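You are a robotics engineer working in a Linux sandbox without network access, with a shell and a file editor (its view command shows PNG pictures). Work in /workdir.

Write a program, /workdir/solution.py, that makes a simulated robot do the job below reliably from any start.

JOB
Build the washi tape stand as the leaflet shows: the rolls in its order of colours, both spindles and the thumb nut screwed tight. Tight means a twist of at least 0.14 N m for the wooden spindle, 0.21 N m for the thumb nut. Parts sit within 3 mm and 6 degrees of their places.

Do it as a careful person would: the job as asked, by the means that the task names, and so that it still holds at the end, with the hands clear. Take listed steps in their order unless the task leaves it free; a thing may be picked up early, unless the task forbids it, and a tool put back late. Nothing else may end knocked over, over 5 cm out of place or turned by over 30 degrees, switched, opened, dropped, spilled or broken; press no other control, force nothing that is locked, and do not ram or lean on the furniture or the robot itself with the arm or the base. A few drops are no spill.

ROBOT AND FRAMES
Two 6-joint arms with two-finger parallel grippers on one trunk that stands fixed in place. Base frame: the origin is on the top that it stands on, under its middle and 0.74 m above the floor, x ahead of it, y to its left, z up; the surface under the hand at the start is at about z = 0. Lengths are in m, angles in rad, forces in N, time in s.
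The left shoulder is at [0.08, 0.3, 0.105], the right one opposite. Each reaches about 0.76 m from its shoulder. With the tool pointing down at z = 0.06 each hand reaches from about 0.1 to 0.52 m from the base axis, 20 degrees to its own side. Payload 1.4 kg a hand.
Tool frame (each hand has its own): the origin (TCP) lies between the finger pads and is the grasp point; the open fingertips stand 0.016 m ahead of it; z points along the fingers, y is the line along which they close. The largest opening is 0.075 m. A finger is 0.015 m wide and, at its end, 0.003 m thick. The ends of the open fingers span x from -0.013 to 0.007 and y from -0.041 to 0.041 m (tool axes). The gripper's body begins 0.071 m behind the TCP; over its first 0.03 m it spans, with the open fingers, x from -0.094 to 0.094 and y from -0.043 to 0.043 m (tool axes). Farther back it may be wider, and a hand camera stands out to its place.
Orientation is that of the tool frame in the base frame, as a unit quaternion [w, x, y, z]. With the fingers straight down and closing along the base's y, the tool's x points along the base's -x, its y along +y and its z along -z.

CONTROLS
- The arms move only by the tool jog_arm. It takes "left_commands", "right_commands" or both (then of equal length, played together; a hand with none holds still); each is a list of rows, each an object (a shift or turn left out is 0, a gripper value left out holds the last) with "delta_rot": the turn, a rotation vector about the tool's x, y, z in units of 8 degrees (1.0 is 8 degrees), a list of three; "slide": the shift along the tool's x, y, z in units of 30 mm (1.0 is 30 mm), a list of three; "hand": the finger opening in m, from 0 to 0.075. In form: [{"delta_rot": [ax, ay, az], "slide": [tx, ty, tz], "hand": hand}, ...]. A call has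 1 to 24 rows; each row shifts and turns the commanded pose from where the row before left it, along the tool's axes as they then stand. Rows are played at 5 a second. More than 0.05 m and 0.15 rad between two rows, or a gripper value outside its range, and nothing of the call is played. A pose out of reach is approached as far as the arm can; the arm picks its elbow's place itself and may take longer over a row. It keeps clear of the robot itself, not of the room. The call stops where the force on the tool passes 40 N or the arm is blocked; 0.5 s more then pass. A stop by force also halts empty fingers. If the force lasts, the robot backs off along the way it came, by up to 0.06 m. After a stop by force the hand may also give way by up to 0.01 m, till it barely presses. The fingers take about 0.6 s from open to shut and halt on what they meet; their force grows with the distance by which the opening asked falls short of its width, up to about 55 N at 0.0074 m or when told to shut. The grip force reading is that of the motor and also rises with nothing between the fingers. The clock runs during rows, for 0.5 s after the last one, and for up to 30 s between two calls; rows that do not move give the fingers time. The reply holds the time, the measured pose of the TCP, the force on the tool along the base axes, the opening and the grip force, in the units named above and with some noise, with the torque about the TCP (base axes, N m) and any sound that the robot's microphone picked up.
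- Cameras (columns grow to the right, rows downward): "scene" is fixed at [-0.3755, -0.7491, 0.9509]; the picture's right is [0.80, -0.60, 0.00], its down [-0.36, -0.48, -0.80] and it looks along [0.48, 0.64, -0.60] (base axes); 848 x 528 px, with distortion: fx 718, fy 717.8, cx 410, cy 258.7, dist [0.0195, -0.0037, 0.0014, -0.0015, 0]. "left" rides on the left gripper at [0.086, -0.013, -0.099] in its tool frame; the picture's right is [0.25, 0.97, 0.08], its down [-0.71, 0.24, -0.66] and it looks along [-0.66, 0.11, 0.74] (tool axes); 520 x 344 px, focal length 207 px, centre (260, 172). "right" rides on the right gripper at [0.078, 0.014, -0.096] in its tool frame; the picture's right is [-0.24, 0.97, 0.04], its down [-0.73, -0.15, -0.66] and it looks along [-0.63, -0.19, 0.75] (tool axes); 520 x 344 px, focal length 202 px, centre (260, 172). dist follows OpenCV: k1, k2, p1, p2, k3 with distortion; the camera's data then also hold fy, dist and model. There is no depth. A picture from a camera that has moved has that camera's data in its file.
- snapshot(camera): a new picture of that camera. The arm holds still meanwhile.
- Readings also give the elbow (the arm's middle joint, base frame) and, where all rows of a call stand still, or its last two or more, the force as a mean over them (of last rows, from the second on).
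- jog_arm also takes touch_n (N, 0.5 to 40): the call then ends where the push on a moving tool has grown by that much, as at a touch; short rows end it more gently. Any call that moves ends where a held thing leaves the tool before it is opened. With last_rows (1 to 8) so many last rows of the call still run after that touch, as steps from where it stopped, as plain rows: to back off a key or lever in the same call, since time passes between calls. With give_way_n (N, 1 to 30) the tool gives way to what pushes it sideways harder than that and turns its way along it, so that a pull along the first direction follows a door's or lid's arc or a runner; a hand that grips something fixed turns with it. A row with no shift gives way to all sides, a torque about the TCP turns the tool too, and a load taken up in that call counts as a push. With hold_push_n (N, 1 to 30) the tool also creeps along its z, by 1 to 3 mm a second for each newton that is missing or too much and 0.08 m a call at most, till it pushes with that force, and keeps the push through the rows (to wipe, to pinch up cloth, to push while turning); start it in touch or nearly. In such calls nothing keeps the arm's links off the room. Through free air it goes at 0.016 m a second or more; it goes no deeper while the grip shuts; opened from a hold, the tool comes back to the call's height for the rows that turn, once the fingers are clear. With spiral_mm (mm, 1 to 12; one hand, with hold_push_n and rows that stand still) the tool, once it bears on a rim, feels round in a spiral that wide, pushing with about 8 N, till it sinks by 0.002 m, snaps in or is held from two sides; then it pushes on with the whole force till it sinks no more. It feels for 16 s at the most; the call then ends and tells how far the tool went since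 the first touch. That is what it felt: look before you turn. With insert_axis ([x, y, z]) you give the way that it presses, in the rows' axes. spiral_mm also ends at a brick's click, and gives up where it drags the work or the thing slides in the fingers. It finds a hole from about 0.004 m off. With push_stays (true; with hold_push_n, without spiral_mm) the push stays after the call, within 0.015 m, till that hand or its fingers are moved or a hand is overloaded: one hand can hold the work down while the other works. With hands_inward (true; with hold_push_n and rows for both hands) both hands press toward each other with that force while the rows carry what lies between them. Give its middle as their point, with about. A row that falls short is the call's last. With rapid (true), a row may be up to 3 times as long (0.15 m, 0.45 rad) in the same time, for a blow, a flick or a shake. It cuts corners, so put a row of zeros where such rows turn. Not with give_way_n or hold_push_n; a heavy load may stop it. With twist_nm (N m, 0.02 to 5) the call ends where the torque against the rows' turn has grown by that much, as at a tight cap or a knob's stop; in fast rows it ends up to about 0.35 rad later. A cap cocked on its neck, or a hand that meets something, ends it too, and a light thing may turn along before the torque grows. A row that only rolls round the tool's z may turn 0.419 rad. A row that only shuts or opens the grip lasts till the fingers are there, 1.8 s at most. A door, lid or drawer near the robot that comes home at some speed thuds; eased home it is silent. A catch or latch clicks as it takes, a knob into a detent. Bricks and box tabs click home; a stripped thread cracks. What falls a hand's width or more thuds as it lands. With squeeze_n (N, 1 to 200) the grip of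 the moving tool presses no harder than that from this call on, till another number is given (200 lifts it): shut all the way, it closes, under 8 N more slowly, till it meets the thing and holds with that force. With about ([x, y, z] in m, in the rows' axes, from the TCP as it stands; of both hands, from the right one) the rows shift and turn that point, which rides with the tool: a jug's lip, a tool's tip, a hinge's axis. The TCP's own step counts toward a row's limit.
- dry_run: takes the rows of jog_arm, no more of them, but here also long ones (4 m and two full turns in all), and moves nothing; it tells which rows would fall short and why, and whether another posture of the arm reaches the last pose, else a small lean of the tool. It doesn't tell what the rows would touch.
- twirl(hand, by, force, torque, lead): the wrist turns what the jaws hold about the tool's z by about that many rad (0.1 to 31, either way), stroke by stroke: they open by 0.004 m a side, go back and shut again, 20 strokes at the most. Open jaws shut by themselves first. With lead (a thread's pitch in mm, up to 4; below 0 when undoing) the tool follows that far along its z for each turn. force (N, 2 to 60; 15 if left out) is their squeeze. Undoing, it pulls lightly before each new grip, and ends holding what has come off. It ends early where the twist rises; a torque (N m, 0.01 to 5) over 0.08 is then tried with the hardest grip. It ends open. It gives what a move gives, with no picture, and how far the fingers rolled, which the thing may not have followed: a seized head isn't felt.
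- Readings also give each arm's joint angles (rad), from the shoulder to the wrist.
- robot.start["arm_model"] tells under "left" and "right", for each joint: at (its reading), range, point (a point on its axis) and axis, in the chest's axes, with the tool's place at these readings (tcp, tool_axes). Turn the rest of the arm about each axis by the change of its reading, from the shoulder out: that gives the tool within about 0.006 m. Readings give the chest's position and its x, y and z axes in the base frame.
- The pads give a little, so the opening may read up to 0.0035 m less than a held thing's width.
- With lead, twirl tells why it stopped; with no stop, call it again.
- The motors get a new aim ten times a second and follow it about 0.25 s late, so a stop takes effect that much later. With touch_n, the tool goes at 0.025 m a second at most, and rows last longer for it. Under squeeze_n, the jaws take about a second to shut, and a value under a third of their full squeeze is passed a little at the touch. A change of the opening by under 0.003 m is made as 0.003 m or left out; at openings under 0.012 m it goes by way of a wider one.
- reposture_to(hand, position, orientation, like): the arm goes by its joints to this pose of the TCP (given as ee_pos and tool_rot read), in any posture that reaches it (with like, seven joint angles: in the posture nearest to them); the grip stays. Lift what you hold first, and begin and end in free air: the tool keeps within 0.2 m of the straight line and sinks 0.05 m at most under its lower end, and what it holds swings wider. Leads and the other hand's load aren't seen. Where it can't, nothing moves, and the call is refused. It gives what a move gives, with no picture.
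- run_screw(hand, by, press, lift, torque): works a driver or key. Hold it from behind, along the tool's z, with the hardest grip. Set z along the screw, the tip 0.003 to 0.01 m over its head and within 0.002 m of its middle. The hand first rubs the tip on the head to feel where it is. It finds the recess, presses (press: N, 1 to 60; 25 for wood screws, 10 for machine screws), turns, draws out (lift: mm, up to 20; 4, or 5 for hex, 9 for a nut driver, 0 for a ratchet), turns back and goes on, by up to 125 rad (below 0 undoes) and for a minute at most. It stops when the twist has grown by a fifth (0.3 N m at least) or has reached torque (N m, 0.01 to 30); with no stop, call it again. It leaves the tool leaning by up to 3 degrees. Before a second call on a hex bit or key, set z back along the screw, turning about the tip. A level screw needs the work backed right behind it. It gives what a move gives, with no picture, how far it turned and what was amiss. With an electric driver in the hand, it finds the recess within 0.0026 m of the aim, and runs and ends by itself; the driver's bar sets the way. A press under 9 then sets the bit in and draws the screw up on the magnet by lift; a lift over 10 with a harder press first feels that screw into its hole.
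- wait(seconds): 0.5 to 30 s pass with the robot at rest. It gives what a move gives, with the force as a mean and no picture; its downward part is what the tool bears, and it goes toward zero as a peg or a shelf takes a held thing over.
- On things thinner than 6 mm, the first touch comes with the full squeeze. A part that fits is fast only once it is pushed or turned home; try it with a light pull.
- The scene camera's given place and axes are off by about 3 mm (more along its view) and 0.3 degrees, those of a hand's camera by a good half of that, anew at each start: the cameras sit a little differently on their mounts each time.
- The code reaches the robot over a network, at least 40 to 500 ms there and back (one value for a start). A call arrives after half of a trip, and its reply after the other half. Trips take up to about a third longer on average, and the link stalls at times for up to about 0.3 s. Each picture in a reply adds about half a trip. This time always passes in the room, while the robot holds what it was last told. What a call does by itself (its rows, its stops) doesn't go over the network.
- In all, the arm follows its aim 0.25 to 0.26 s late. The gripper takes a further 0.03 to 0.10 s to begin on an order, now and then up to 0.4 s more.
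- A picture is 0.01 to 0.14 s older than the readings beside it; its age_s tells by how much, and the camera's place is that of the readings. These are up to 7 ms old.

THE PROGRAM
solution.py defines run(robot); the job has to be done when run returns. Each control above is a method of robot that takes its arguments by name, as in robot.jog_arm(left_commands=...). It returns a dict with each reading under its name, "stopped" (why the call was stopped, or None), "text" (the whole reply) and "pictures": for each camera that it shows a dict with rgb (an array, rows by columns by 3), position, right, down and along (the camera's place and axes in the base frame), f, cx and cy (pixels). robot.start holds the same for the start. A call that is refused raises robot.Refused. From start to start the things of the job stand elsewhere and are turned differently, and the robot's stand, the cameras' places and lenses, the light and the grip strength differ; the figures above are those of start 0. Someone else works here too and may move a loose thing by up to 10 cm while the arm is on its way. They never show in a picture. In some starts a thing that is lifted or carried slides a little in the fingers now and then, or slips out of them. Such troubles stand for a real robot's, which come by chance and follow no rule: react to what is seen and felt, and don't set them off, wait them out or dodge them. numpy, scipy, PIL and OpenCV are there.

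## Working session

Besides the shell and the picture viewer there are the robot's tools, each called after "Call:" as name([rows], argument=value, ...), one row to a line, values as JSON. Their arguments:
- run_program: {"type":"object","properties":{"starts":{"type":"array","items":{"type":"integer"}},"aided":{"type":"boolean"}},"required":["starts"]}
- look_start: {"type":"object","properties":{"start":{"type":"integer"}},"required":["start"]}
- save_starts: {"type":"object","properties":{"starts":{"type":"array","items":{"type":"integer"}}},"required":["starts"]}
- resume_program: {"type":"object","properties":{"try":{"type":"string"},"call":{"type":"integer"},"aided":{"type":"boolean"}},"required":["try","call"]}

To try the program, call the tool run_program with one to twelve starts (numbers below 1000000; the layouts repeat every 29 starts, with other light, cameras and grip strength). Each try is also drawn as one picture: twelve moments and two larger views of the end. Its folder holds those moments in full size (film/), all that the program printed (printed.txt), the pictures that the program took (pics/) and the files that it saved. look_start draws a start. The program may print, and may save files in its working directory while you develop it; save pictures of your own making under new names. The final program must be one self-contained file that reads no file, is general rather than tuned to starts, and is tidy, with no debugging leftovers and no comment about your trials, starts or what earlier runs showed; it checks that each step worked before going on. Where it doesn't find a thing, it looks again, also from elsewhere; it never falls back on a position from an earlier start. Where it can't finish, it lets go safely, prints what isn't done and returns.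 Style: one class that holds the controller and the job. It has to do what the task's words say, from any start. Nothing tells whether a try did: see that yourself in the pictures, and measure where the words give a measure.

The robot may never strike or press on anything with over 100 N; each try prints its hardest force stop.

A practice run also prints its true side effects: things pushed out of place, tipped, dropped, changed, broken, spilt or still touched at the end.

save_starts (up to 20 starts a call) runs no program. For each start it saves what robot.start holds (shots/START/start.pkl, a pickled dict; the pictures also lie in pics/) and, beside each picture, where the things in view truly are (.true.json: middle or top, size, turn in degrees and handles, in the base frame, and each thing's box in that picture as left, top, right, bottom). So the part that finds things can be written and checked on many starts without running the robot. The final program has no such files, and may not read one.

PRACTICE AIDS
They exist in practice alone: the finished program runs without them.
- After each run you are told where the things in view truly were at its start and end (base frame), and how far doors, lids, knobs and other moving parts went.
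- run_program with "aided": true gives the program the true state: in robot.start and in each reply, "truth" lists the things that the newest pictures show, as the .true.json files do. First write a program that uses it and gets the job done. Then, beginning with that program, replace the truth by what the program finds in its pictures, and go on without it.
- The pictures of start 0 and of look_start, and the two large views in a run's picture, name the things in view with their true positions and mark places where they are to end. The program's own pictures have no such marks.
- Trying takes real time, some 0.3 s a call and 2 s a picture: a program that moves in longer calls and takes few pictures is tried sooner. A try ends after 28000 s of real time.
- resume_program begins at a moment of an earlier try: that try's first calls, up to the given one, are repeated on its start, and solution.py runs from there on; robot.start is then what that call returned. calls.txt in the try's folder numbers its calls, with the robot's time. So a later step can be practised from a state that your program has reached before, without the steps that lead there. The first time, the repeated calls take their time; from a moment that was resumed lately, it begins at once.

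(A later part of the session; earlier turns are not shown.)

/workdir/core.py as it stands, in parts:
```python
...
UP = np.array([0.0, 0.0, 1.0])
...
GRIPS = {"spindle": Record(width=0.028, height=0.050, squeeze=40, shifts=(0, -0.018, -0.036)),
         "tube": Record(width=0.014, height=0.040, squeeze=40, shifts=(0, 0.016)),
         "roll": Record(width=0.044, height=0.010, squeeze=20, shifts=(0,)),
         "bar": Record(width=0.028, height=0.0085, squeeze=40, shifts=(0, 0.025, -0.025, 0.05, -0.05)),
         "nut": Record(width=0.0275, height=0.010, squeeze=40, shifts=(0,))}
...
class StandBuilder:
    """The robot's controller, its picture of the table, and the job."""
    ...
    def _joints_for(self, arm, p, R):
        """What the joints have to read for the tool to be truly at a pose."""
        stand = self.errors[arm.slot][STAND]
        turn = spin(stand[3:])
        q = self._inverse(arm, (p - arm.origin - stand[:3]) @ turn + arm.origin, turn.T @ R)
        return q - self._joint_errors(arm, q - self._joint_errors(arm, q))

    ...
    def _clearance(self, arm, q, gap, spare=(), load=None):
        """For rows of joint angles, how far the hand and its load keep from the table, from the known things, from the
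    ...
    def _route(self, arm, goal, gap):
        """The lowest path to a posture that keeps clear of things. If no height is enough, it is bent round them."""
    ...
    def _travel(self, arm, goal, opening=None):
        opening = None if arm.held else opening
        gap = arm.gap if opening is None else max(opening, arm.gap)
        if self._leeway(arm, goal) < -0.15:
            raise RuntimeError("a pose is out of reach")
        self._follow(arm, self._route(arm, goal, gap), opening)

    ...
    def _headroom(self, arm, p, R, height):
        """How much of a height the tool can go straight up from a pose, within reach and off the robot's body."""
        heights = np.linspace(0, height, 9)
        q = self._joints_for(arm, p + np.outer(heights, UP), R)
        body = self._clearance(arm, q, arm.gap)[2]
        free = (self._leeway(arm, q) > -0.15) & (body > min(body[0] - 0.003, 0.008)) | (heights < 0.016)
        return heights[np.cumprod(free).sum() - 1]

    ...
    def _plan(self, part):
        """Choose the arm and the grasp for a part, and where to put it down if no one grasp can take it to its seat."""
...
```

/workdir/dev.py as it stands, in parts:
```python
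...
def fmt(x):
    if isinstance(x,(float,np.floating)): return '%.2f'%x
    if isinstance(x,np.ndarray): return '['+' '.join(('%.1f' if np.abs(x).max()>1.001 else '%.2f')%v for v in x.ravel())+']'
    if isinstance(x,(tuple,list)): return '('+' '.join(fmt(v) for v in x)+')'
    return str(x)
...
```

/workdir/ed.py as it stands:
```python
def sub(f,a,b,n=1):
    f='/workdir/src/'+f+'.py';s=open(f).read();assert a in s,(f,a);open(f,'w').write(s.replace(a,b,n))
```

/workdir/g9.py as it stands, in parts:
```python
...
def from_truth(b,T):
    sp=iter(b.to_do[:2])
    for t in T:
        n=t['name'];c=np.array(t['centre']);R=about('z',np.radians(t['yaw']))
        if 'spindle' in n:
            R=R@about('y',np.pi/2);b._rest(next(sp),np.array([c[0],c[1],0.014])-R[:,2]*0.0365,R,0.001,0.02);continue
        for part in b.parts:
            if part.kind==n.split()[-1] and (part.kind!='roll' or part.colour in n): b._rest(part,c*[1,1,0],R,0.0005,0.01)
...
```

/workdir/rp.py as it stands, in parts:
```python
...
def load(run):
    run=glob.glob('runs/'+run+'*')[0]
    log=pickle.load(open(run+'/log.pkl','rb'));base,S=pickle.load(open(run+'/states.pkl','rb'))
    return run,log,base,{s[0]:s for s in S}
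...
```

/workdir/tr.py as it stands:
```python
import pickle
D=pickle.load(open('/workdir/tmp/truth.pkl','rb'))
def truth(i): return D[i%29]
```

Call:
run_program(starts=[149,180,185,188,200,201,202,145], aided=true)

```text
start 149: the program ran to its end; ended at 0 s after 0 calls; force stops 0; side effects: none; picture: runs/030_start149/film.png
truly, at the start (base frame, m): iron stand base middle [0.347, 0.172, 0.049], turned -94.0 degrees; brass tube middle [0.218, 0.248, 0.031], turned -50.0 degrees; red dotty washi roll middle [0.166, 0.341, 0.006], turned 44.0 degrees; orange dotty washi roll middle [0.468, 0.283, 0.006], turned 30.0 degrees; yellow dotty washi roll middle [0.427, 0.11, 0.006], turned 102.0 degrees; green dotty washi roll middle [0.436, 0.201, 0.006], turned -41.0 degrees; teal dotty washi roll middle [0.224, 0.362, 0.006], turned 131.0 degrees; blue dotty washi roll middle [0.255, 0.008, 0.006], turned 159.0 degrees; purple dotty washi roll middle [0.306, -0.057, 0.006], turned -53.0 degrees; pink dotty washi roll middle [0.159, 0.459, 0.006], turned 9.0 degrees; keeper bar middle [0.345, 0.379, 0.004], turned -171.0 degrees; wooden spindle middle [0.144, 0.23, 0.013], turned -158.0 degrees; wooden spindle middle [0.198, 0.111, 0.013], turned 101.0 degrees; thumb nut middle [0.153, 0.03, 0.006], turned 22.0 degrees; starry backing board middle [0.366, -0.355, 0.014], turned -97.0 degrees; brass press cap middle [0.334, -0.24, 0.005], turned 100.0 degrees
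truly, at the end (base frame, m): iron stand base middle [0.347, 0.172, 0.049], turned -94.0 degrees; brass tube middle [0.218, 0.248, 0.031], turned -50.0 degrees; red dotty washi roll middle [0.166, 0.341, 0.006], turned 44.0 degrees; orange dotty washi roll middle [0.468, 0.283, 0.006], turned 30.0 degrees; yellow dotty washi roll middle [0.427, 0.11, 0.006], turned 102.0 degrees; green dotty washi roll middle [0.436, 0.201, 0.006], turned -41.0 degrees; teal dotty washi roll middle [0.224, 0.362, 0.006], turned 131.0 degrees; blue dotty washi roll middle [0.255, 0.008, 0.006], turned 159.0 degrees; purple dotty washi roll middle [0.306, -0.057, 0.006], turned -53.0 degrees; pink dotty washi roll middle [0.159, 0.459, 0.006], turned 9.0 degrees; keeper bar middle [0.345, 0.379, 0.004], turned -171.0 degrees; wooden spindle middle [0.144, 0.23, 0.013], turned -158.0 degrees; wooden spindle middle [0.198, 0.111, 0.013], turned 101.0 degrees; thumb nut middle [0.153, 0.03, 0.006], turned 22.0 degrees; starry backing board middle [0.366, -0.355, 0.014], turned -97.0 degrees; brass press cap middle [0.334, -0.24, 0.005], turned 100.0 degrees
).build()
                 ~~~~~~~~~~~~^^^
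  File "/workdir/core.py", line 338, in __init__
    self.base = self._make_part("base", "base", None, None)
                ~~~~~~~~~~~~~~~^^^^^^^^^^^^^^^^^^^^^^^^^^^^
  File "/workdir/core.py", line 389, in _make_part
    opening=GRIPS[kind].width + 0.014, seat=place, p=None, R=np.eye(3), carrier=None, misses=0)
            ~~~~~^^^^^^
KeyError: 'base'

start 180: the program ran to its end; ended at 0 s after 0 calls; force stops 0; side effects: none; picture: runs/030_start180/film.png
truly, at the start (base frame, m): iron stand base middle [0.236, 0.112, 0.048], turned -91.0 degrees; brass tube middle [0.187, -0.014, 0.03], turned -79.0 degrees; red dotty washi roll middle [0.164, 0.362, 0.005], turned -72.0 degrees; orange dotty washi roll middle [0.219, -0.184, 0.005], turned -80.0 degrees; yellow dotty washi roll middle [0.244, -0.087, 0.005], turned -172.0 degrees; green dotty washi roll middle [0.245, 0.266, 0.005], turned -98.0 degrees; teal dotty washi roll middle [0.145, 0.238, 0.005], turned -108.0 degrees; blue dotty washi roll middle [0.31, -0.042, 0.005], turned 39.0 degrees; purple dotty washi roll middle [0.012, -0.122, 0.005], turned 144.0 degrees; pink dotty washi roll middle [0.309, 0.038, 0.005], turned -112.0 degrees; keeper bar middle [0.319, 0.3, 0.003], turned 100.0 degrees; wooden spindle middle [0.145, 0.033, 0.012], turned -82.0 degrees; wooden spindle middle [0.376, -0.104, 0.012], turned -146.0 degrees; thumb nut middle [0.013, 0.132, 0.005], turned 14.0 degrees; brass press cap middle [0.376, -0.262, 0.004], turned 52.0 degrees; brass press cap middle [0.329, -0.194, 0.004], turned 122.0 degrees
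truly, at the end (base frame, m): iron stand base middle [0.236, 0.112, 0.048], turned -91.0 degrees; brass tube middle [0.187, -0.014, 0.03], turned -79.0 degrees; red dotty washi roll middle [0.164, 0.362, 0.005], turned -72.0 degrees; orange dotty washi roll middle [0.219, -0.184, 0.005], turned -80.0 degrees; yellow dotty washi roll middle [0.244, -0.087, 0.005], turned -172.0 degrees; green dotty washi roll middle [0.245, 0.266, 0.005], turned -98.0 degrees; teal dotty washi roll middle [0.145, 0.238, 0.005], turned -108.0 degrees; blue dotty washi roll middle [0.31, -0.042, 0.005], turned 39.0 degrees; purple dotty washi roll middle [0.012, -0.122, 0.005], turned 144.0 degrees; pink dotty washi roll middle [0.309, 0.038, 0.005], turned -112.0 degrees; keeper bar middle [0.319, 0.3, 0.003], turned 100.0 degrees; wooden spindle middle [0.145, 0.033, 0.012], turned -82.0 degrees; wooden spindle middle [0.376, -0.104, 0.012], turned -146.0 degrees; thumb nut middle [0.013, 0.132, 0.005], turned 14.0 degrees; brass press cap middle [0.376, -0.262, 0.004], turned 52.0 degrees; brass press cap middle [0.329, -0.194, 0.004], turned 122.0 degrees
).build()
                 ~~~~~~~~~~~~^^^
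  File "/workdir/core.py", line 338, in __init__
    self.base = self._make_part("base", "base", None, None)
                ~~~~~~~~~~~~~~~^^^^^^^^^^^^^^^^^^^^^^^^^^^^
  File "/workdir/core.py", line 389, in _make_part
    opening=GRIPS[kind].width + 0.014, seat=place, p=None, R=np.eye(3), carrier=None, misses=0)
            ~~~~~^^^^^^
KeyError: 'base'

start 185: the program ran to its end; ended at 0 s after 0 calls; force stops 0; side effects: none; picture: runs/030_start185/film.png
truly, at the start (base frame, m): iron stand base middle [0.348, 0.204, 0.05], turned 88.0 degrees; brass tube middle [0.327, 0.07, 0.031], turned -108.0 degrees; red dotty washi roll middle [0.319, 0.413, 0.007], turned 39.0 degrees; orange dotty washi roll middle [0.318, -0.009, 0.007], turned 21.0 degrees; yellow dotty washi roll middle [0.494, 0.267, 0.007], turned -107.0 degrees; green dotty washi roll middle [0.517, 0.143, 0.007], turned 34.0 degrees; teal dotty washi roll middle [0.128, -0.013, 0.007], turned 6.0 degrees; blue dotty washi roll middle [0.125, 0.417, 0.007], turned -83.0 degrees; purple dotty washi roll middle [0.478, 0.08, 0.007], turned 135.0 degrees; pink dotty washi roll middle [0.372, 0.075, 0.007], turned -143.0 degrees; keeper bar middle [0.457, 0.396, 0.004], turned 6.0 degrees; wooden spindle middle [0.445, 0.144, 0.013], turned 29.0 degrees; wooden spindle middle [0.405, -0.054, 0.013], turned 126.0 degrees; thumb nut middle [0.245, 0.169, 0.006], turned -79.0 degrees; starry backing board middle [0.409, -0.301, 0.012], turned -97.0 degrees; brass press cap middle [0.367, -0.2, 0.006], turned 42.0 degrees
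truly, at the end (base frame, m): iron stand base middle [0.348, 0.204, 0.05], turned 88.0 degrees; brass tube middle [0.327, 0.07, 0.031], turned -108.0 degrees; red dotty washi roll middle [0.319, 0.413, 0.007], turned 39.0 degrees; orange dotty washi roll middle [0.318, -0.009, 0.007], turned 21.0 degrees; yellow dotty washi roll middle [0.494, 0.267, 0.007], turned -107.0 degrees; green dotty washi roll middle [0.517, 0.143, 0.007], turned 34.0 degrees; teal dotty washi roll middle [0.128, -0.013, 0.007], turned 6.0 degrees; blue dotty washi roll middle [0.125, 0.417, 0.007], turned -83.0 degrees; purple dotty washi roll middle [0.478, 0.08, 0.007], turned 135.0 degrees; pink dotty washi roll middle [0.372, 0.075, 0.007], turned -143.0 degrees; keeper bar middle [0.457, 0.396, 0.004], turned 6.0 degrees; wooden spindle middle [0.445, 0.144, 0.013], turned 29.0 degrees; wooden spindle middle [0.405, -0.054, 0.013], turned 126.0 degrees; thumb nut middle [0.245, 0.169, 0.006], turned -79.0 degrees; starry backing board middle [0.409, -0.301, 0.012], turned -97.0 degrees; brass press cap middle [0.367, -0.2, 0.006], turned 42.0 degrees
).build()
                 ~~~~~~~~~~~~^^^
  File "/workdir/core.py", line 338, in __init__
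    self.base = self._make_part("base", "base", None, None)
                ~~~~~~~~~~~~~~~^^^^^^^^^^^^^^^^^^^^^^^^^^^^
  File "/workdir/core.py", line 389, in _make_part
    opening=GRIPS[kind].width + 0.014, seat=place, p=None, R=np.eye(3), carrier=None, misses=0)
            ~~~~~^^^^^^
KeyError: 'base'

start 188: the program ran to its end; ended at 0 s after 0 calls; force stops 0; side effects: none; picture: runs/030_start188/film.png
truly, at the start (base frame, m): iron stand base middle [0.352, 0.241, 0.043], turned 35.0 degrees; brass tube middle [0.262, 0.095, 0.025], turned -85.0 degrees; red dotty washi roll middle [0.294, -0.108, 0.0], turned 119.0 degrees; orange dotty washi roll middle [0.301, 0.423, 0.0], turned 170.0 degrees; yellow dotty washi roll middle [0.466, 0.384, 0.0], turned -138.0 degrees; green dotty washi roll middle [0.151, 0.321, 0.0], turned -120.0 degrees; teal dotty washi roll middle [0.509, -0.123, 0.0], turned -168.0 degrees; blue dotty washi roll middle [0.132, -0.091, 0.0], turned -17.0 degrees; purple dotty washi roll middle [0.467, -0.058, 0.0], turned 91.0 degrees; pink dotty washi roll middle [0.403, -0.029, 0.0], turned 76.0 degrees; keeper bar middle [0.352, 0.344, -0.002], turned -165.0 degrees; wooden spindle middle [0.37, 0.079, 0.007], turned 15.0 degrees; wooden spindle middle [0.142, 0.137, 0.007], turned 37.0 degrees; thumb nut middle [0.292, 0.131, 0.0], turned -19.0 degrees; brass press cap middle [0.416, -0.255, -0.001], turned 118.0 degrees; starry backing board middle [0.446, -0.341, 0.006], turned -97.0 degrees
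truly, at the end (base frame, m): iron stand base middle [0.352, 0.241, 0.043], turned 35.0 degrees; brass tube middle [0.262, 0.095, 0.025], turned -85.0 degrees; red dotty washi roll middle [0.294, -0.108, 0.0], turned 119.0 degrees; orange dotty washi roll middle [0.301, 0.423, 0.0], turned 170.0 degrees; yellow dotty washi roll middle [0.466, 0.384, 0.0], turned -138.0 degrees; green dotty washi roll middle [0.151, 0.321, 0.0], turned -120.0 degrees; teal dotty washi roll middle [0.509, -0.123, 0.0], turned -168.0 degrees; blue dotty washi roll middle [0.132, -0.091, 0.0], turned -17.0 degrees; purple dotty washi roll middle [0.467, -0.058, 0.0], turned 91.0 degrees; pink dotty washi roll middle [0.403, -0.029, 0.0], turned 76.0 degrees; keeper bar middle [0.352, 0.344, -0.002], turned -165.0 degrees; wooden spindle middle [0.37, 0.079, 0.007], turned 15.0 degrees; wooden spindle middle [0.142, 0.137, 0.007], turned 37.0 degrees; thumb nut middle [0.292, 0.131, 0.0], turned -19.0 degrees; brass press cap middle [0.416, -0.255, -0.001], turned 118.0 degrees; starry backing board middle [0.446, -0.341, 0.006], turned -97.0 degrees
).build()
                 ~~~~~~~~~~~~^^^
  File "/workdir/core.py", line 338, in __init__
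    self.base = self._make_part("base", "base", None, None)
                ~~~~~~~~~~~~~~~^^^^^^^^^^^^^^^^^^^^^^^^^^^^
  File "/workdir/core.py", line 389, in _make_part
    opening=GRIPS[kind].width + 0.014, seat=place, p=None, R=np.eye(3), carrier=None, misses=0)
            ~~~~~^^^^^^
KeyError: 'base'

start 200: the program ran to its end; ended at 0 s after 0 calls; force stops 0; side effects: none; picture: runs/030_start200/film.png
truly, at the start (base frame, m): iron stand base middle [0.307, 0.067, 0.043], turned -87.0 degrees; brass tube middle [0.164, 0.048, 0.024], turned -128.0 degrees; red dotty washi roll middle [0.316, -0.064, -0.001], turned 13.0 degrees; orange dotty washi roll middle [0.223, 0.081, -0.001], turned 128.0 degrees; yellow dotty washi roll middle [0.385, 0.016, -0.001], turned -57.0 degrees; green dotty washi roll middle [0.267, -0.107, -0.001], turned 4.0 degrees; teal dotty washi roll middle [0.132, 0.08, -0.001], turned -131.0 degrees; blue dotty washi roll middle [0.363, 0.201, -0.001], turned -168.0 degrees; purple dotty washi roll middle [0.172, 0.312, -0.001], turned -84.0 degrees; pink dotty washi roll middle [0.384, 0.111, -0.001], turned 155.0 degrees; keeper bar middle [0.432, 0.284, -0.003], turned -65.0 degrees; wooden spindle middle [0.453, 0.147, 0.006], turned 94.0 degrees; wooden spindle middle [0.417, -0.143, 0.006], turned -165.0 degrees; thumb nut middle [0.144, -0.012, -0.001], turned -176.0 degrees; brass press cap middle [0.363, -0.286, -0.002], turned 91.0 degrees; brass press cap middle [0.328, -0.308, -0.002], turned 49.0 degrees
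truly, at the end (base frame, m): iron stand base middle [0.307, 0.067, 0.043], turned -87.0 degrees; brass tube middle [0.164, 0.048, 0.024], turned -128.0 degrees; red dotty washi roll middle [0.316, -0.064, -0.001], turned 13.0 degrees; orange dotty washi roll middle [0.223, 0.081, -0.001], turned 128.0 degrees; yellow dotty washi roll middle [0.385, 0.016, -0.001], turned -57.0 degrees; green dotty washi roll middle [0.267, -0.107, -0.001], turned 4.0 degrees; teal dotty washi roll middle [0.132, 0.08, -0.001], turned -131.0 degrees; blue dotty washi roll middle [0.363, 0.201, -0.001], turned -168.0 degrees; purple dotty washi roll middle [0.172, 0.312, -0.001], turned -84.0 degrees; pink dotty washi roll middle [0.384, 0.111, -0.001], turned 155.0 degrees; keeper bar middle [0.432, 0.284, -0.003], turned -65.0 degrees; wooden spindle middle [0.453, 0.147, 0.006], turned 94.0 degrees; wooden spindle middle [0.417, -0.143, 0.006], turned -165.0 degrees; thumb nut middle [0.144, -0.012, -0.001], turned -176.0 degrees; brass press cap middle [0.363, -0.286, -0.002], turned 91.0 degrees; brass press cap middle [0.328, -0.308, -0.002], turned 49.0 degrees
).build()
                 ~~~~~~~~~~~~^^^
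  File "/workdir/core.py", line 338, in __init__
    self.base = self._make_part("base", "base", None, None)
                ~~~~~~~~~~~~~~~^^^^^^^^^^^^^^^^^^^^^^^^^^^^
  File "/workdir/core.py", line 389, in _make_part
    opening=GRIPS[kind].width + 0.014, seat=place, p=None, R=np.eye(3), carrier=None, misses=0)
            ~~~~~^^^^^^
KeyError: 'base'

start 201: the program ran to its end; ended at 0 s after 0 calls; force stops 0; side effects: none; picture: runs/030_start201/film.png
truly, at the start (base frame, m): iron stand base middle [0.301, 0.318, 0.049], turned -70.0 degrees; brass tube middle [0.249, 0.223, 0.031], turned -101.0 degrees; red dotty washi roll middle [0.191, 0.567, 0.006], turned 140.0 degrees; orange dotty washi roll middle [0.166, 0.139, 0.006], turned 133.0 degrees; yellow dotty washi roll middle [0.441, 0.411, 0.006], turned 128.0 degrees; green dotty washi roll middle [0.467, 0.143, 0.006], turned 166.0 degrees; teal dotty washi roll middle [0.15, 0.048, 0.006], turned -1.0 degrees; blue dotty washi roll middle [0.358, 0.202, 0.006], turned -85.0 degrees; purple dotty washi roll middle [0.18, 0.249, 0.006], turned 48.0 degrees; pink dotty washi roll middle [0.208, 0.486, 0.006], turned -50.0 degrees; keeper bar middle [0.343, 0.558, 0.003], turned 111.0 degrees; wooden spindle middle [0.449, 0.531, 0.012], turned 53.0 degrees; wooden spindle middle [0.472, 0.269, 0.012], turned -22.0 degrees; starry backing board middle [0.433, -0.243, 0.014], turned -88.0 degrees; plaque back middle [0.323, -0.247, 0.026], turned -88.0 degrees; teal front frame middle [0.441, -0.447, 0.014], turned -88.0 degrees
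truly, at the end (base frame, m): iron stand base middle [0.301, 0.318, 0.049], turned -70.0 degrees; brass tube middle [0.249, 0.223, 0.031], turned -101.0 degrees; red dotty washi roll middle [0.191, 0.567, 0.006], turned 140.0 degrees; orange dotty washi roll middle [0.166, 0.139, 0.006], turned 133.0 degrees; yellow dotty washi roll middle [0.441, 0.411, 0.006], turned 128.0 degrees; green dotty washi roll middle [0.467, 0.143, 0.006], turned 166.0 degrees; teal dotty washi roll middle [0.15, 0.048, 0.006], turned -1.0 degrees; blue dotty washi roll middle [0.358, 0.202, 0.006], turned -85.0 degrees; purple dotty washi roll middle [0.18, 0.249, 0.006], turned 48.0 degrees; pink dotty washi roll middle [0.208, 0.486, 0.006], turned -50.0 degrees; keeper bar middle [0.343, 0.558, 0.003], turned 111.0 degrees; wooden spindle middle [0.449, 0.531, 0.012], turned 53.0 degrees; wooden spindle middle [0.472, 0.269, 0.012], turned -22.0 degrees; starry backing board middle [0.433, -0.243, 0.014], turned -88.0 degrees; plaque back middle [0.323, -0.247, 0.026], turned -88.0 degrees; teal front frame middle [0.441, -0.447, 0.014], turned -88.0 degrees
).build()
                 ~~~~~~~~~~~~^^^
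  File "/workdir/core.py", line 338, in __init__
    self.base = self._make_part("base", "base", None, None)
                ~~~~~~~~~~~~~~~^^^^^^^^^^^^^^^^^^^^^^^^^^^^
  File "/workdir/core.py", line 389, in _make_part
    opening=GRIPS[kind].width + 0.014, seat=place, p=None, R=np.eye(3), carrier=None, misses=0)
            ~~~~~^^^^^^
KeyError: 'base'

start 202: the program ran to its end; ended at 0 s after 0 calls; force stops 0; side effects: none; picture: runs/030_start202/film.png
truly, at the start (base frame, m): iron stand base middle [0.231, 0.062, 0.048], turned -10.0 degrees; brass tube middle [0.22, 0.198, 0.029], turned -103.0 degrees; red dotty washi roll middle [0.197, 0.264, 0.005], turned -158.0 degrees; orange dotty washi roll middle [0.362, 0.073, 0.005], turned -33.0 degrees; yellow dotty washi roll middle [0.028, 0.467, 0.005], turned -63.0 degrees; green dotty washi roll middle [0.45, 0.512, 0.005], turned -2.0 degrees; teal dotty washi roll middle [0.3, 0.293, 0.005], turned 65.0 degrees; blue dotty washi roll middle [0.332, 0.182, 0.005], turned -39.0 degrees; purple dotty washi roll middle [0.375, -0.067, 0.005], turned 178.0 degrees; pink dotty washi roll middle [0.398, 0.177, 0.005], turned 176.0 degrees; keeper bar middle [0.355, 0.436, 0.002], turned -167.0 degrees; wooden spindle middle [0.416, 0.358, 0.011], turned 173.0 degrees; wooden spindle middle [0.43, 0.249, 0.011], turned -165.0 degrees; starry backing board middle [0.363, -0.236, 0.011], turned -90.0 degrees; shaker plaque leaflet middle [0.556, -0.328, 0.13], turned -94.0 degrees; plaque back middle [0.256, -0.268, 0.025], turned -94.0 degrees
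truly, at the end (base frame, m): iron stand base middle [0.231, 0.062, 0.048], turned -10.0 degrees; brass tube middle [0.22, 0.198, 0.029], turned -103.0 degrees; red dotty washi roll middle [0.197, 0.264, 0.005], turned -158.0 degrees; orange dotty washi roll middle [0.362, 0.073, 0.005], turned -33.0 degrees; yellow dotty washi roll middle [0.028, 0.467, 0.005], turned -63.0 degrees; green dotty washi roll middle [0.45, 0.512, 0.005], turned -2.0 degrees; teal dotty washi roll middle [0.3, 0.293, 0.005], turned 65.0 degrees; blue dotty washi roll middle [0.332, 0.182, 0.005], turned -39.0 degrees; purple dotty washi roll middle [0.375, -0.067, 0.005], turned 178.0 degrees; pink dotty washi roll middle [0.398, 0.177, 0.005], turned 176.0 degrees; keeper bar middle [0.355, 0.436, 0.002], turned -167.0 degrees; wooden spindle middle [0.416, 0.358, 0.011], turned 173.0 degrees; wooden spindle middle [0.43, 0.249, 0.011], turned -165.0 degrees; starry backing board middle [0.363, -0.236, 0.011], turned -90.0 degrees; shaker plaque leaflet middle [0.556, -0.328, 0.13], turned -94.0 degrees; plaque back middle [0.256, -0.268, 0.025], turned -94.0 degrees
).build()
                 ~~~~~~~~~~~~^^^
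  File "/workdir/core.py", line 338, in __init__
    self.base = self._make_part("base", "base", None, None)
                ~~~~~~~~~~~~~~~^^^^^^^^^^^^^^^^^^^^^^^^^^^^
  File "/workdir/core.py", line 389, in _make_part
    opening=GRIPS[kind].width + 0.014, seat=place, p=None, R=np.eye(3), carrier=None, misses=0)
            ~~~~~^^^^^^
KeyError: 'base'

start 145: the program ran to its end; ended at 0 s after 0 calls; force stops 0; side effects: none; picture: runs/030_start145/film.png
truly, at the start (base frame, m): iron stand base middle [0.383, 0.088, 0.051], turned -91.0 degrees; brass tube middle [0.196, 0.02, 0.032], turned -101.0 degrees; red dotty washi roll middle [0.306, -0.12, 0.007], turned -158.0 degrees; orange dotty washi roll middle [0.259, 0.18, 0.007], turned 52.0 degrees; yellow dotty washi roll middle [0.464, -0.144, 0.007], turned -161.0 degrees; green dotty washi roll middle [0.273, 0.089, 0.007], turned -131.0 degrees; teal dotty washi roll middle [0.317, 0.316, 0.007], turned 39.0 degrees; blue dotty washi roll middle [0.185, 0.305, 0.007], turned 26.0 degrees; purple dotty washi roll middle [0.403, -0.208, 0.007], turned -76.0 degrees; pink dotty washi roll middle [0.114, 0.121, 0.007], turned 125.0 degrees; keeper bar middle [0.439, 0.295, 0.005], turned -133.0 degrees; wooden spindle middle [0.469, 0.179, 0.014], turned -38.0 degrees; wooden spindle middle [0.456, 0.065, 0.014], turned -75.0 degrees; thumb nut middle [0.299, -0.038, 0.007], turned 114.0 degrees; brass press cap middle [0.419, -0.267, 0.006], turned 86.0 degrees; brass press cap middle [0.358, -0.277, 0.006], turned 116.0 degrees
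truly, at the end (base frame, m): iron stand base middle [0.383, 0.088, 0.051], turned -91.0 degrees; brass tube middle [0.196, 0.02, 0.032], turned -101.0 degrees; red dotty washi roll middle [0.306, -0.12, 0.007], turned -158.0 degrees; orange dotty washi roll middle [0.259, 0.18, 0.007], turned 52.0 degrees; yellow dotty washi roll middle [0.464, -0.144, 0.007], turned -161.0 degrees; green dotty washi roll middle [0.273, 0.089, 0.007], turned -131.0 degrees; teal dotty washi roll middle [0.317, 0.316, 0.007], turned 39.0 degrees; blue dotty washi roll middle [0.185, 0.305, 0.007], turned 26.0 degrees; purple dotty washi roll middle [0.403, -0.208, 0.007], turned -76.0 degrees; pink dotty washi roll middle [0.114, 0.121, 0.007], turned 125.0 degrees; keeper bar middle [0.439, 0.295, 0.005], turned -133.0 degrees; wooden spindle middle [0.469, 0.179, 0.014], turned -38.0 degrees; wooden spindle middle [0.456, 0.065, 0.014], turned -75.0 degrees; thumb nut middle [0.299, -0.038, 0.007], turned 114.0 degrees; brass press cap middle [0.419, -0.267, 0.006], turned 86.0 degrees; brass press cap middle [0.358, -0.277, 0.006], turned 116.0 degrees
).build()
                 ~~~~~~~~~~~~^^^
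  File "/workdir/core.py", line 338, in __init__
    self.base = self._make_part("base", "base", None, None)
                ~~~~~~~~~~~~~~~^^^^^^^^^^^^^^^^^^^^^^^^^^^^
  File "/workdir/core.py", line 389, in _make_part
    opening=GRIPS[kind].width + 0.014, seat=place, p=None, R=np.eye(3), carrier=None, misses=0)
            ~~~~~^^^^^^
KeyError: 'base'
```

```bash
cd /workdir && export OMP_NUM_THREADS=1 OPENBLAS_NUM_THREADS=1 && python3 - <<'EOF'
from ed import sub
sub('b_ctrl','''                      opening=GRIPS[kind].width + 0.014, seat=place, p=None, R=np.eye(3), carrier=None, misses=0)
''','''                      opening=GRIPS[kind].width + 0.014 if kind in GRIPS else None,
                      seat=place, p=None, R=np.eye(3), carrier=None, misses=0)
''')
EOF
python3 build.py && cat > smoke.py <<'EOF'
import sys;sys.argv=['','[]']
import core;adm=core.StandBuilder._admits
from g9 import *
i=6
s=pickle.load(open(f'shots/{i}/start.pkl','rb'));b=StandBuilder(Record(start=s,dry=True,dry_run=lambda **k:{'text':str(len(list(k.values())[0]))},jog_arm=lambda **k:dict(s,stopped=None)));from_truth(b,truth(i));b.floor=0;b.bare[:]=True;b.wall[:]=.55
StandBuilder.say=lambda b,*a:print(*[fmt(x) for x in a]);StandBuilder._admits=adm;b._make_way_for=lambda a:None
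for part in b.to_do[::4]:
    t=time.time();pl=b._plan(part);q=b._joints_for(pl.arm,pl.p+b._headroom(pl.arm,pl.p,pl.R,.04)*UP,pl.R);print(part.name,len(b._route(pl.arm,q,.06)),b._clearance(pl.arm,q[None],.06)[:,0],time.time()-t);b._travel(pl.arm,q,.06)
EOF
python3 smoke.py
```

```text
unused own in _relative_motion
unused self in _tool_for
plan left spindle right cost 9.63 0.24 3.55 tilt 90.00 0 via ([0.32 -0.18 0.01] 0.00)
left spindle 2 [0.05 0.02 0.05  inf] 5.851261138916016
plan teal roll left cost 1.68 0.83 0.35 tilt 14.00 0 via None
teal roll 1 [0.04 0.03 0.02  inf] 0.35723233222961426
plan purple roll right cost 1.25 0.71 0.26 tilt 14.00 0 via None
bending route 47.13
purple roll 4 [0.04 0.03 0.03  inf] 1.3801016807556152
bending route 54.03
plan thumb nut left cost 2.10 0.38 1.68 tilt 0.00 0 via None
bending route 39.14
thumb nut 4 [0.04 0.03 0.03  inf] 1.3196005821228027
bending route 43.63
```

Call:
run_program(starts=[149,180,185,188,200,201,202,145], aided=true)

```text
start 149: the program ran to its end; ended at 919 s after 619 calls; force stops 0; side effects: none; picture: runs/031_start149/film.png
truly, at the start (base frame, m): iron stand base middle [0.347, 0.172, 0.049], turned -94.0 degrees; brass tube middle [0.218, 0.248, 0.031], turned -50.0 degrees; red dotty washi roll middle [0.166, 0.341, 0.006], turned 44.0 degrees; orange dotty washi roll middle [0.468, 0.283, 0.006], turned 30.0 degrees; yellow dotty washi roll middle [0.427, 0.11, 0.006], turned 102.0 degrees; green dotty washi roll middle [0.436, 0.201, 0.006], turned -41.0 degrees; teal dotty washi roll middle [0.224, 0.362, 0.006], turned 131.0 degrees; blue dotty washi roll middle [0.255, 0.008, 0.006], turned 159.0 degrees; purple dotty washi roll middle [0.306, -0.057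, 0.006], turned -53.0 degrees; pink dotty washi roll middle [0.159, 0.459, 0.006], turned 9.0 degrees; keeper bar middle [0.345, 0.379, 0.004], turned -171.0 degrees; wooden spindle middle [0.144, 0.23, 0.013], turned -158.0 degrees; wooden spindle middle [0.198, 0.111, 0.013], turned 101.0 degrees; thumb nut middle [0.153, 0.03, 0.006], turned 22.0 degrees; starry backing board middle [0.366, -0.355, 0.014], turned -97.0 degrees; brass press cap middle [0.334, -0.24, 0.005], turned 100.0 degrees
truly, at the end (base frame, m): iron stand base middle [0.348, 0.172, 0.049], turned -94.0 degrees; brass tube middle [0.348, 0.172, 0.049], turned -91.0 degrees; red dotty washi roll middle [0.35, 0.219, 0.024], turned 17.0 degrees; orange dotty washi roll middle [0.351, 0.219, 0.039], turned -34.0 degrees; yellow dotty washi roll middle [0.351, 0.219, 0.054], turned 142.0 degrees; green dotty washi roll middle [0.35, 0.22, 0.069], turned 57.0 degrees; teal dotty washi roll middle [0.345, 0.124, 0.024], turned 28.0 degrees; blue dotty washi roll middle [0.344, 0.124, 0.039], turned -177.0 degrees; purple dotty washi roll middle [0.344, 0.123, 0.054], turned -45.0 degrees; pink dotty washi roll middle [0.345, 0.125, 0.069], turned -29.0 degrees; keeper bar middle [0.348, 0.172, 0.086], turned 86.0 degrees; wooden spindle middle [0.344, 0.124, 0.053], turned 127.0 degrees; wooden spindle middle [0.351, 0.219, 0.053], turned -50.0 degrees; thumb nut middle [0.348, 0.172, 0.098], turned 160.0 degrees; thick spacer frame middle [0.163, -0.537, 0.018], turned -97.0 degrees; clear pane middle [0.252, -0.548, 0.014], turned -97.0 degrees

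start 180: the program ran to its end; ended at 1133 s after 682 calls; force stops 0; side effects: none; picture: runs/031_start180/film.png
truly, at the start (base frame, m): iron stand base middle [0.236, 0.112, 0.048], turned -91.0 degrees; brass tube middle [0.187, -0.014, 0.03], turned -79.0 degrees; red dotty washi roll middle [0.164, 0.362, 0.005], turned -72.0 degrees; orange dotty washi roll middle [0.219, -0.184, 0.005], turned -80.0 degrees; yellow dotty washi roll middle [0.244, -0.087, 0.005], turned -172.0 degrees; green dotty washi roll middle [0.245, 0.266, 0.005], turned -98.0 degrees; teal dotty washi roll middle [0.145, 0.238, 0.005], turned -108.0 degrees; blue dotty washi roll middle [0.31, -0.042, 0.005], turned 39.0 degrees; purple dotty washi roll middle [0.012, -0.122, 0.005], turned 144.0 degrees; pink dotty washi roll middle [0.309, 0.038, 0.005], turned -112.0 degrees; keeper bar middle [0.319, 0.3, 0.003], turned 100.0 degrees; wooden spindle middle [0.145, 0.033, 0.012], turned -82.0 degrees; wooden spindle middle [0.376, -0.104, 0.012], turned -146.0 degrees; thumb nut middle [0.013, 0.132, 0.005], turned 14.0 degrees; brass press cap middle [0.376, -0.262, 0.004], turned 52.0 degrees; brass press cap middle [0.329, -0.194, 0.004], turned 122.0 degrees
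truly, at the end (base frame, m): iron stand base middle [0.235, 0.112, 0.048], turned -91.0 degrees; brass tube middle [0.235, 0.113, 0.048], turned -102.0 degrees; red dotty washi roll middle [0.236, 0.16, 0.023], turned -102.0 degrees; orange dotty washi roll middle [0.236, 0.161, 0.038], turned -79.0 degrees; yellow dotty washi roll middle [0.235, 0.161, 0.053], turned 171.0 degrees; green dotty washi roll middle [0.236, 0.161, 0.068], turned -168.0 degrees; teal dotty washi roll middle [0.235, 0.065, 0.023], turned 98.0 degrees; blue dotty washi roll middle [0.235, 0.064, 0.038], turned 51.0 degrees; purple dotty washi roll middle [0.235, 0.065, 0.053], turned -119.0 degrees; pink dotty washi roll middle [0.235, 0.065, 0.068], turned -162.0 degrees; keeper bar middle [0.235, 0.112, 0.085], turned 89.0 degrees; wooden spindle middle [0.235, 0.064, 0.052], turned -50.0 degrees; wooden spindle middle [0.236, 0.16, 0.052], turned 102.0 degrees; thumb nut middle [0.235, 0.112, 0.097], turned 90.0 degrees; plaque back middle [0.272, -0.448, 0.025], turned -87.0 degrees; pink disc charm middle [0.158, -0.31, 0.002], turned -141.0 degrees

start 185: the program ran to its end; ended at 993 s after 678 calls; force stops 0; side effects: none; picture: runs/031_start185/film.png
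truly, at the start (base frame, m): iron stand base middle [0.348, 0.204, 0.05], turned 88.0 degrees; brass tube middle [0.327, 0.07, 0.031], turned -108.0 degrees; red dotty washi roll middle [0.319, 0.413, 0.007], turned 39.0 degrees; orange dotty washi roll middle [0.318, -0.009, 0.007], turned 21.0 degrees; yellow dotty washi roll middle [0.494, 0.267, 0.007], turned -107.0 degrees; green dotty washi roll middle [0.517, 0.143, 0.007], turned 34.0 degrees; teal dotty washi roll middle [0.128, -0.013, 0.007], turned 6.0 degrees; blue dotty washi roll middle [0.125, 0.417, 0.007], turned -83.0 degrees; purple dotty washi roll middle [0.478, 0.08, 0.007], turned 135.0 degrees; pink dotty washi roll middle [0.372, 0.075, 0.007], turned -143.0 degrees; keeper bar middle [0.457, 0.396, 0.004], turned 6.0 degrees; wooden spindle middle [0.445, 0.144, 0.013], turned 29.0 degrees; wooden spindle middle [0.405, -0.054, 0.013], turned 126.0 degrees; thumb nut middle [0.245, 0.169, 0.006], turned -79.0 degrees; starry backing board middle [0.409, -0.301, 0.012], turned -97.0 degrees; brass press cap middle [0.367, -0.2, 0.006], turned 42.0 degrees
truly, at the end (base frame, m): iron stand base middle [0.348, 0.204, 0.05], turned 88.0 degrees; brass tube middle [0.348, 0.204, 0.049], turned -70.0 degrees; red dotty washi roll middle [0.346, 0.157, 0.025], turned -25.0 degrees; orange dotty washi roll middle [0.345, 0.157, 0.04], turned 42.0 degrees; yellow dotty washi roll middle [0.345, 0.156, 0.055], turned -39.0 degrees; green dotty washi roll middle [0.345, 0.156, 0.07], turned -2.0 degrees; teal dotty washi roll middle [0.349, 0.252, 0.025], turned 120.0 degrees; blue dotty washi roll middle [0.35, 0.251, 0.04], turned -24.0 degrees; purple dotty washi roll middle [0.349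, 0.252, 0.055], turned -81.0 degrees; pink dotty washi roll middle [0.348, 0.252, 0.07], turned -61.0 degrees; keeper bar middle [0.348, 0.204, 0.087], turned -91.0 degrees; wooden spindle middle [0.349, 0.252, 0.054], turned 105.0 degrees; wooden spindle middle [0.346, 0.156, 0.054], turned 143.0 degrees; thumb nut middle [0.348, 0.204, 0.099], turned 75.0 degrees; thick spacer frame middle [0.197, -0.515, 0.018], turned -97.0 degrees; clear pane middle [0.287, -0.526, 0.015], turned -97.0 degrees

start 188: the program ran to its end; ended at 1270 s after 704 calls; force stops 1, the hardest at 40 N; side effects: none; picture: runs/031_start188/film.png
truly, at the start (base frame, m): iron stand base middle [0.352, 0.241, 0.043], turned 35.0 degrees; brass tube middle [0.262, 0.095, 0.025], turned -85.0 degrees; red dotty washi roll middle [0.294, -0.108, 0.0], turned 119.0 degrees; orange dotty washi roll middle [0.301, 0.423, 0.0], turned 170.0 degrees; yellow dotty washi roll middle [0.466, 0.384, 0.0], turned -138.0 degrees; green dotty washi roll middle [0.151, 0.321, 0.0], turned -120.0 degrees; teal dotty washi roll middle [0.509, -0.123, 0.0], turned -168.0 degrees; blue dotty washi roll middle [0.132, -0.091, 0.0], turned -17.0 degrees; purple dotty washi roll middle [0.467, -0.058, 0.0], turned 91.0 degrees; pink dotty washi roll middle [0.403, -0.029, 0.0], turned 76.0 degrees; keeper bar middle [0.352, 0.344, -0.002], turned -165.0 degrees; wooden spindle middle [0.37, 0.079, 0.007], turned 15.0 degrees; wooden spindle middle [0.142, 0.137, 0.007], turned 37.0 degrees; thumb nut middle [0.292, 0.131, 0.0], turned -19.0 degrees; brass press cap middle [0.416, -0.255, -0.001], turned 118.0 degrees; starry backing board middle [0.446, -0.341, 0.006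], turned -97.0 degrees
truly, at the end (base frame, m): iron stand base middle [0.352, 0.239, 0.043], turned 33.0 degrees; brass tube middle [0.352, 0.239, 0.043], turned -15.0 degrees; red dotty washi roll middle [0.311, 0.214, 0.018], turned -152.0 degrees; orange dotty washi roll middle [0.311, 0.213, 0.033], turned 158.0 degrees; yellow dotty washi roll middle [0.311, 0.213, 0.048], turned -126.0 degrees; green dotty washi roll middle [0.311, 0.214, 0.063], turned 83.0 degrees; teal dotty washi roll middle [0.391, 0.266, 0.018], turned -164.0 degrees; blue dotty washi roll middle [0.391, 0.265, 0.033], turned 46.0 degrees; purple dotty washi roll middle [0.391, 0.265, 0.048], turned 139.0 degrees; pink dotty washi roll middle [0.391, 0.266, 0.063], turned 125.0 degrees; keeper bar middle [0.352, 0.24, 0.08], turned -147.0 degrees; wooden spindle middle [0.311, 0.213, 0.047], turned -18.0 degrees; thumb nut middle [0.352, 0.239, 0.092], turned 134.0 degrees; thick spacer frame middle [0.287, -0.592, 0.012], turned -86.0 degrees; plaque back middle [0.344, -0.383, 0.02], turned -86.0 degrees; clear pane middle [0.377, -0.586, 0.008], turned -86.0 degrees

start 200: the program ran to its end; ended at 915 s after 572 calls; force stops 0; side effects: none; picture: runs/031_start200/film.png
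truly, at the start (base frame, m): iron stand base middle [0.307, 0.067, 0.043], turned -87.0 degrees; brass tube middle [0.164, 0.048, 0.024], turned -128.0 degrees; red dotty washi roll middle [0.316, -0.064, -0.001], turned 13.0 degrees; orange dotty washi roll middle [0.223, 0.081, -0.001], turned 128.0 degrees; yellow dotty washi roll middle [0.385, 0.016, -0.001], turned -57.0 degrees; green dotty washi roll middle [0.267, -0.107, -0.001], turned 4.0 degrees; teal dotty washi roll middle [0.132, 0.08, -0.001], turned -131.0 degrees; blue dotty washi roll middle [0.363, 0.201, -0.001], turned -168.0 degrees; purple dotty washi roll middle [0.172, 0.312, -0.001], turned -84.0 degrees; pink dotty washi roll middle [0.384, 0.111, -0.001], turned 155.0 degrees; keeper bar middle [0.432, 0.284, -0.003], turned -65.0 degrees; wooden spindle middle [0.453, 0.147, 0.006], turned 94.0 degrees; wooden spindle middle [0.417, -0.143, 0.006], turned -165.0 degrees; thumb nut middle [0.144, -0.012, -0.001], turned -176.0 degrees; brass press cap middle [0.363, -0.286, -0.002], turned 91.0 degrees; brass press cap middle [0.328, -0.308, -0.002], turned 49.0 degrees
truly, at the end (base frame, m): iron stand base middle [0.307, 0.068, 0.043], turned -88.0 degrees; brass tube middle [0.306, 0.069, 0.042], turned -146.0 degrees; red dotty washi roll middle [0.304, 0.116, 0.017], turned -172.0 degrees; orange dotty washi roll middle [0.305, 0.117, 0.032], turned 156.0 degrees; yellow dotty washi roll middle [0.305, 0.117, 0.047], turned -152.0 degrees; green dotty washi roll middle [0.304, 0.116, 0.062], turned 8.0 degrees; teal dotty washi roll middle [0.309, 0.02, 0.017], turned -126.0 degrees; blue dotty washi roll middle [0.309, 0.02, 0.032], turned -92.0 degrees; purple dotty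 washi roll middle [0.309, 0.02, 0.047], turned -180.0 degrees; pink dotty washi roll middle [0.308, 0.02, 0.062], turned 123.0 degrees; keeper bar middle [0.307, 0.067, 0.079], turned 92.0 degrees; wooden spindle middle [0.305, 0.116, 0.047], turned -42.0 degrees; wooden spindle middle [0.309, 0.02, 0.047], turned 21.0 degrees; thumb nut middle [0.307, 0.068, 0.091], turned -44.0 degrees; plaque back middle [0.331, -0.476, 0.02], turned -87.0 degrees; thick spacer frame middle [0.273, -0.685, 0.011], turned -87.0 degrees

start 201: the program ran to its end; ended at 1243 s after 755 calls; force stops 0; side effects: none; picture: runs/031_start201/film.png
truly, at the start (base frame, m): iron stand base middle [0.301, 0.318, 0.049], turned -70.0 degrees; brass tube middle [0.249, 0.223, 0.031], turned -101.0 degrees; red dotty washi roll middle [0.191, 0.567, 0.006], turned 140.0 degrees; orange dotty washi roll middle [0.166, 0.139, 0.006], turned 133.0 degrees; yellow dotty washi roll middle [0.441, 0.411, 0.006], turned 128.0 degrees; green dotty washi roll middle [0.467, 0.143, 0.006], turned 166.0 degrees; teal dotty washi roll middle [0.15, 0.048, 0.006], turned -1.0 degrees; blue dotty washi roll middle [0.358, 0.202, 0.006], turned -85.0 degrees; purple dotty washi roll middle [0.18, 0.249, 0.006], turned 48.0 degrees; pink dotty washi roll middle [0.208, 0.486, 0.006], turned -50.0 degrees; keeper bar middle [0.343, 0.558, 0.003], turned 111.0 degrees; wooden spindle middle [0.449, 0.531, 0.012], turned 53.0 degrees; wooden spindle middle [0.472, 0.269, 0.012], turned -22.0 degrees; starry backing board middle [0.433, -0.243, 0.014], turned -88.0 degrees; plaque back middle [0.323, -0.247, 0.026], turned -88.0 degrees; teal front frame middle [0.441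, -0.447, 0.014], turned -88.0 degrees
truly, at the end (base frame, m): iron stand base middle [0.3, 0.317, 0.049], turned -70.0 degrees; brass tube middle [0.301, 0.318, 0.048], turned -53.0 degrees; red dotty washi roll middle [0.284, 0.362, 0.024], turned 150.0 degrees; orange dotty washi roll middle [0.285, 0.362, 0.039], turned -123.0 degrees; yellow dotty washi roll middle [0.284, 0.362, 0.054], turned 78.0 degrees; green dotty washi roll middle [0.284, 0.362, 0.069], turned -24.0 degrees; teal dotty washi roll middle [0.317, 0.272, 0.024], turned 40.0 degrees; blue dotty washi roll middle [0.316, 0.273, 0.039], turned 4.0 degrees; purple dotty washi roll middle [0.317, 0.272, 0.054], turned 1.0 degrees; pink dotty washi roll middle [0.316, 0.273, 0.069], turned -107.0 degrees; keeper bar middle [0.301, 0.317, 0.086], turned 110.0 degrees; wooden spindle middle [0.284, 0.363, 0.053], turned 134.0 degrees; wooden spindle middle [0.317, 0.272, 0.053], turned 47.0 degrees; thumb nut middle [0.3, 0.317, 0.098], turned 113.0 degrees; thick spacer frame middle [0.261, -0.455, 0.017], turned -88.0 degrees; clear pane middle [0.351, -0.451, 0.014], turned -88.0 degrees

start 202: the program ran to its end; ended at 1189 s after 617 calls; force stops 0; side effects: none; picture: runs/031_start202/film.png
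truly, at the start (base frame, m): iron stand base middle [0.231, 0.062, 0.048], turned -10.0 degrees; brass tube middle [0.22, 0.198, 0.029], turned -103.0 degrees; red dotty washi roll middle [0.197, 0.264, 0.005], turned -158.0 degrees; orange dotty washi roll middle [0.362, 0.073, 0.005], turned -33.0 degrees; yellow dotty washi roll middle [0.028, 0.467, 0.005], turned -63.0 degrees; green dotty washi roll middle [0.45, 0.512, 0.005], turned -2.0 degrees; teal dotty washi roll middle [0.3, 0.293, 0.005], turned 65.0 degrees; blue dotty washi roll middle [0.332, 0.182, 0.005], turned -39.0 degrees; purple dotty washi roll middle [0.375, -0.067, 0.005], turned 178.0 degrees; pink dotty washi roll middle [0.398, 0.177, 0.005], turned 176.0 degrees; keeper bar middle [0.355, 0.436, 0.002], turned -167.0 degrees; wooden spindle middle [0.416, 0.358, 0.011], turned 173.0 degrees; wooden spindle middle [0.43, 0.249, 0.011], turned -165.0 degrees; starry backing board middle [0.363, -0.236, 0.011], turned -90.0 degrees; shaker plaque leaflet middle [0.556, -0.328, 0.13], turned -94.0 degrees; plaque back middle [0.256, -0.268, 0.025], turned -94.0 degrees
truly, at the end (base frame, m): iron stand base middle [0.231, 0.062, 0.048], turned -9.0 degrees; brass tube middle [0.231, 0.062, 0.047], turned -173.0 degrees; red dotty washi roll middle [0.183, 0.071, 0.023], turned 27.0 degrees; orange dotty washi roll middle [0.184, 0.071, 0.038], turned -92.0 degrees; yellow dotty washi roll middle [0.183, 0.071, 0.053], turned 134.0 degrees; green dotty washi roll middle [0.184, 0.071, 0.068], turned -117.0 degrees; teal dotty washi roll middle [0.279, 0.054, 0.023], turned 11.0 degrees; blue dotty washi roll middle [0.279, 0.055, 0.038], turned -45.0 degrees; purple dotty washi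 roll middle [0.278, 0.054, 0.053], turned -176.0 degrees; pink dotty washi roll middle [0.279, 0.055, 0.068], turned 67.0 degrees; keeper bar middle [0.231, 0.062, 0.085], turned 170.0 degrees; wooden spindle middle [0.183, 0.07, 0.052], turned -39.0 degrees; wooden spindle middle [0.278, 0.055, 0.052], turned 54.0 degrees; thumb nut middle [0.231, 0.062, 0.097], turned -119.0 degrees; thick spacer frame middle [0.173, -0.468, 0.016], turned -94.0 degrees; clear pane middle [0.263, -0.474, 0.013], turned -94.0 degrees

start 145: the program ran to its end; ended at 1127 s after 647 calls; force stops 0; side effects: none; picture: runs/031_start145/film.png
truly, at the start (base frame, m): iron stand base middle [0.383, 0.088, 0.051], turned -91.0 degrees; brass tube middle [0.196, 0.02, 0.032], turned -101.0 degrees; red dotty washi roll middle [0.306, -0.12, 0.007], turned -158.0 degrees; orange dotty washi roll middle [0.259, 0.18, 0.007], turned 52.0 degrees; yellow dotty washi roll middle [0.464, -0.144, 0.007], turned -161.0 degrees; green dotty washi roll middle [0.273, 0.089, 0.007], turned -131.0 degrees; teal dotty washi roll middle [0.317, 0.316, 0.007], turned 39.0 degrees; blue dotty washi roll middle [0.185, 0.305, 0.007], turned 26.0 degrees; purple dotty washi roll middle [0.403, -0.208, 0.007], turned -76.0 degrees; pink dotty washi roll middle [0.114, 0.121, 0.007], turned 125.0 degrees; keeper bar middle [0.439, 0.295, 0.005], turned -133.0 degrees; wooden spindle middle [0.469, 0.179, 0.014], turned -38.0 degrees; wooden spindle middle [0.456, 0.065, 0.014], turned -75.0 degrees; thumb nut middle [0.299, -0.038, 0.007], turned 114.0 degrees; brass press cap middle [0.419, -0.267, 0.006], turned 86.0 degrees; brass press cap middle [0.358, -0.277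, 0.006], turned 116.0 degrees
truly, at the end (base frame, m): iron stand base middle [0.383, 0.087, 0.051], turned -91.0 degrees; brass tube middle [0.383, 0.088, 0.05], turned -123.0 degrees; red dotty washi roll middle [0.383, 0.135, 0.025], turned 177.0 degrees; orange dotty washi roll middle [0.383, 0.136, 0.04], turned 149.0 degrees; yellow dotty washi roll middle [0.384, 0.136, 0.055], turned -100.0 degrees; green dotty washi roll middle [0.383, 0.135, 0.07], turned -138.0 degrees; teal dotty washi roll middle [0.382, 0.04, 0.025], turned 60.0 degrees; blue dotty washi roll middle [0.383, 0.039, 0.04], turned -61.0 degrees; purple dotty washi roll middle [0.383, 0.04, 0.055], turned -144.0 degrees; pink dotty washi roll middle [0.382, 0.039, 0.07], turned 122.0 degrees; keeper bar middle [0.382, 0.087, 0.087], turned 89.0 degrees; wooden spindle middle [0.383, 0.135, 0.054], turned 34.0 degrees; wooden spindle middle [0.382, 0.039, 0.054], turned 60.0 degrees; thumb nut middle [0.383, 0.087, 0.099], turned -136.0 degrees; plaque back middle [0.332, -0.483, 0.027], turned -89.0 degrees; red heart charm middle [0.274, -0.291, 0.004], turned -36.0 degrees
```

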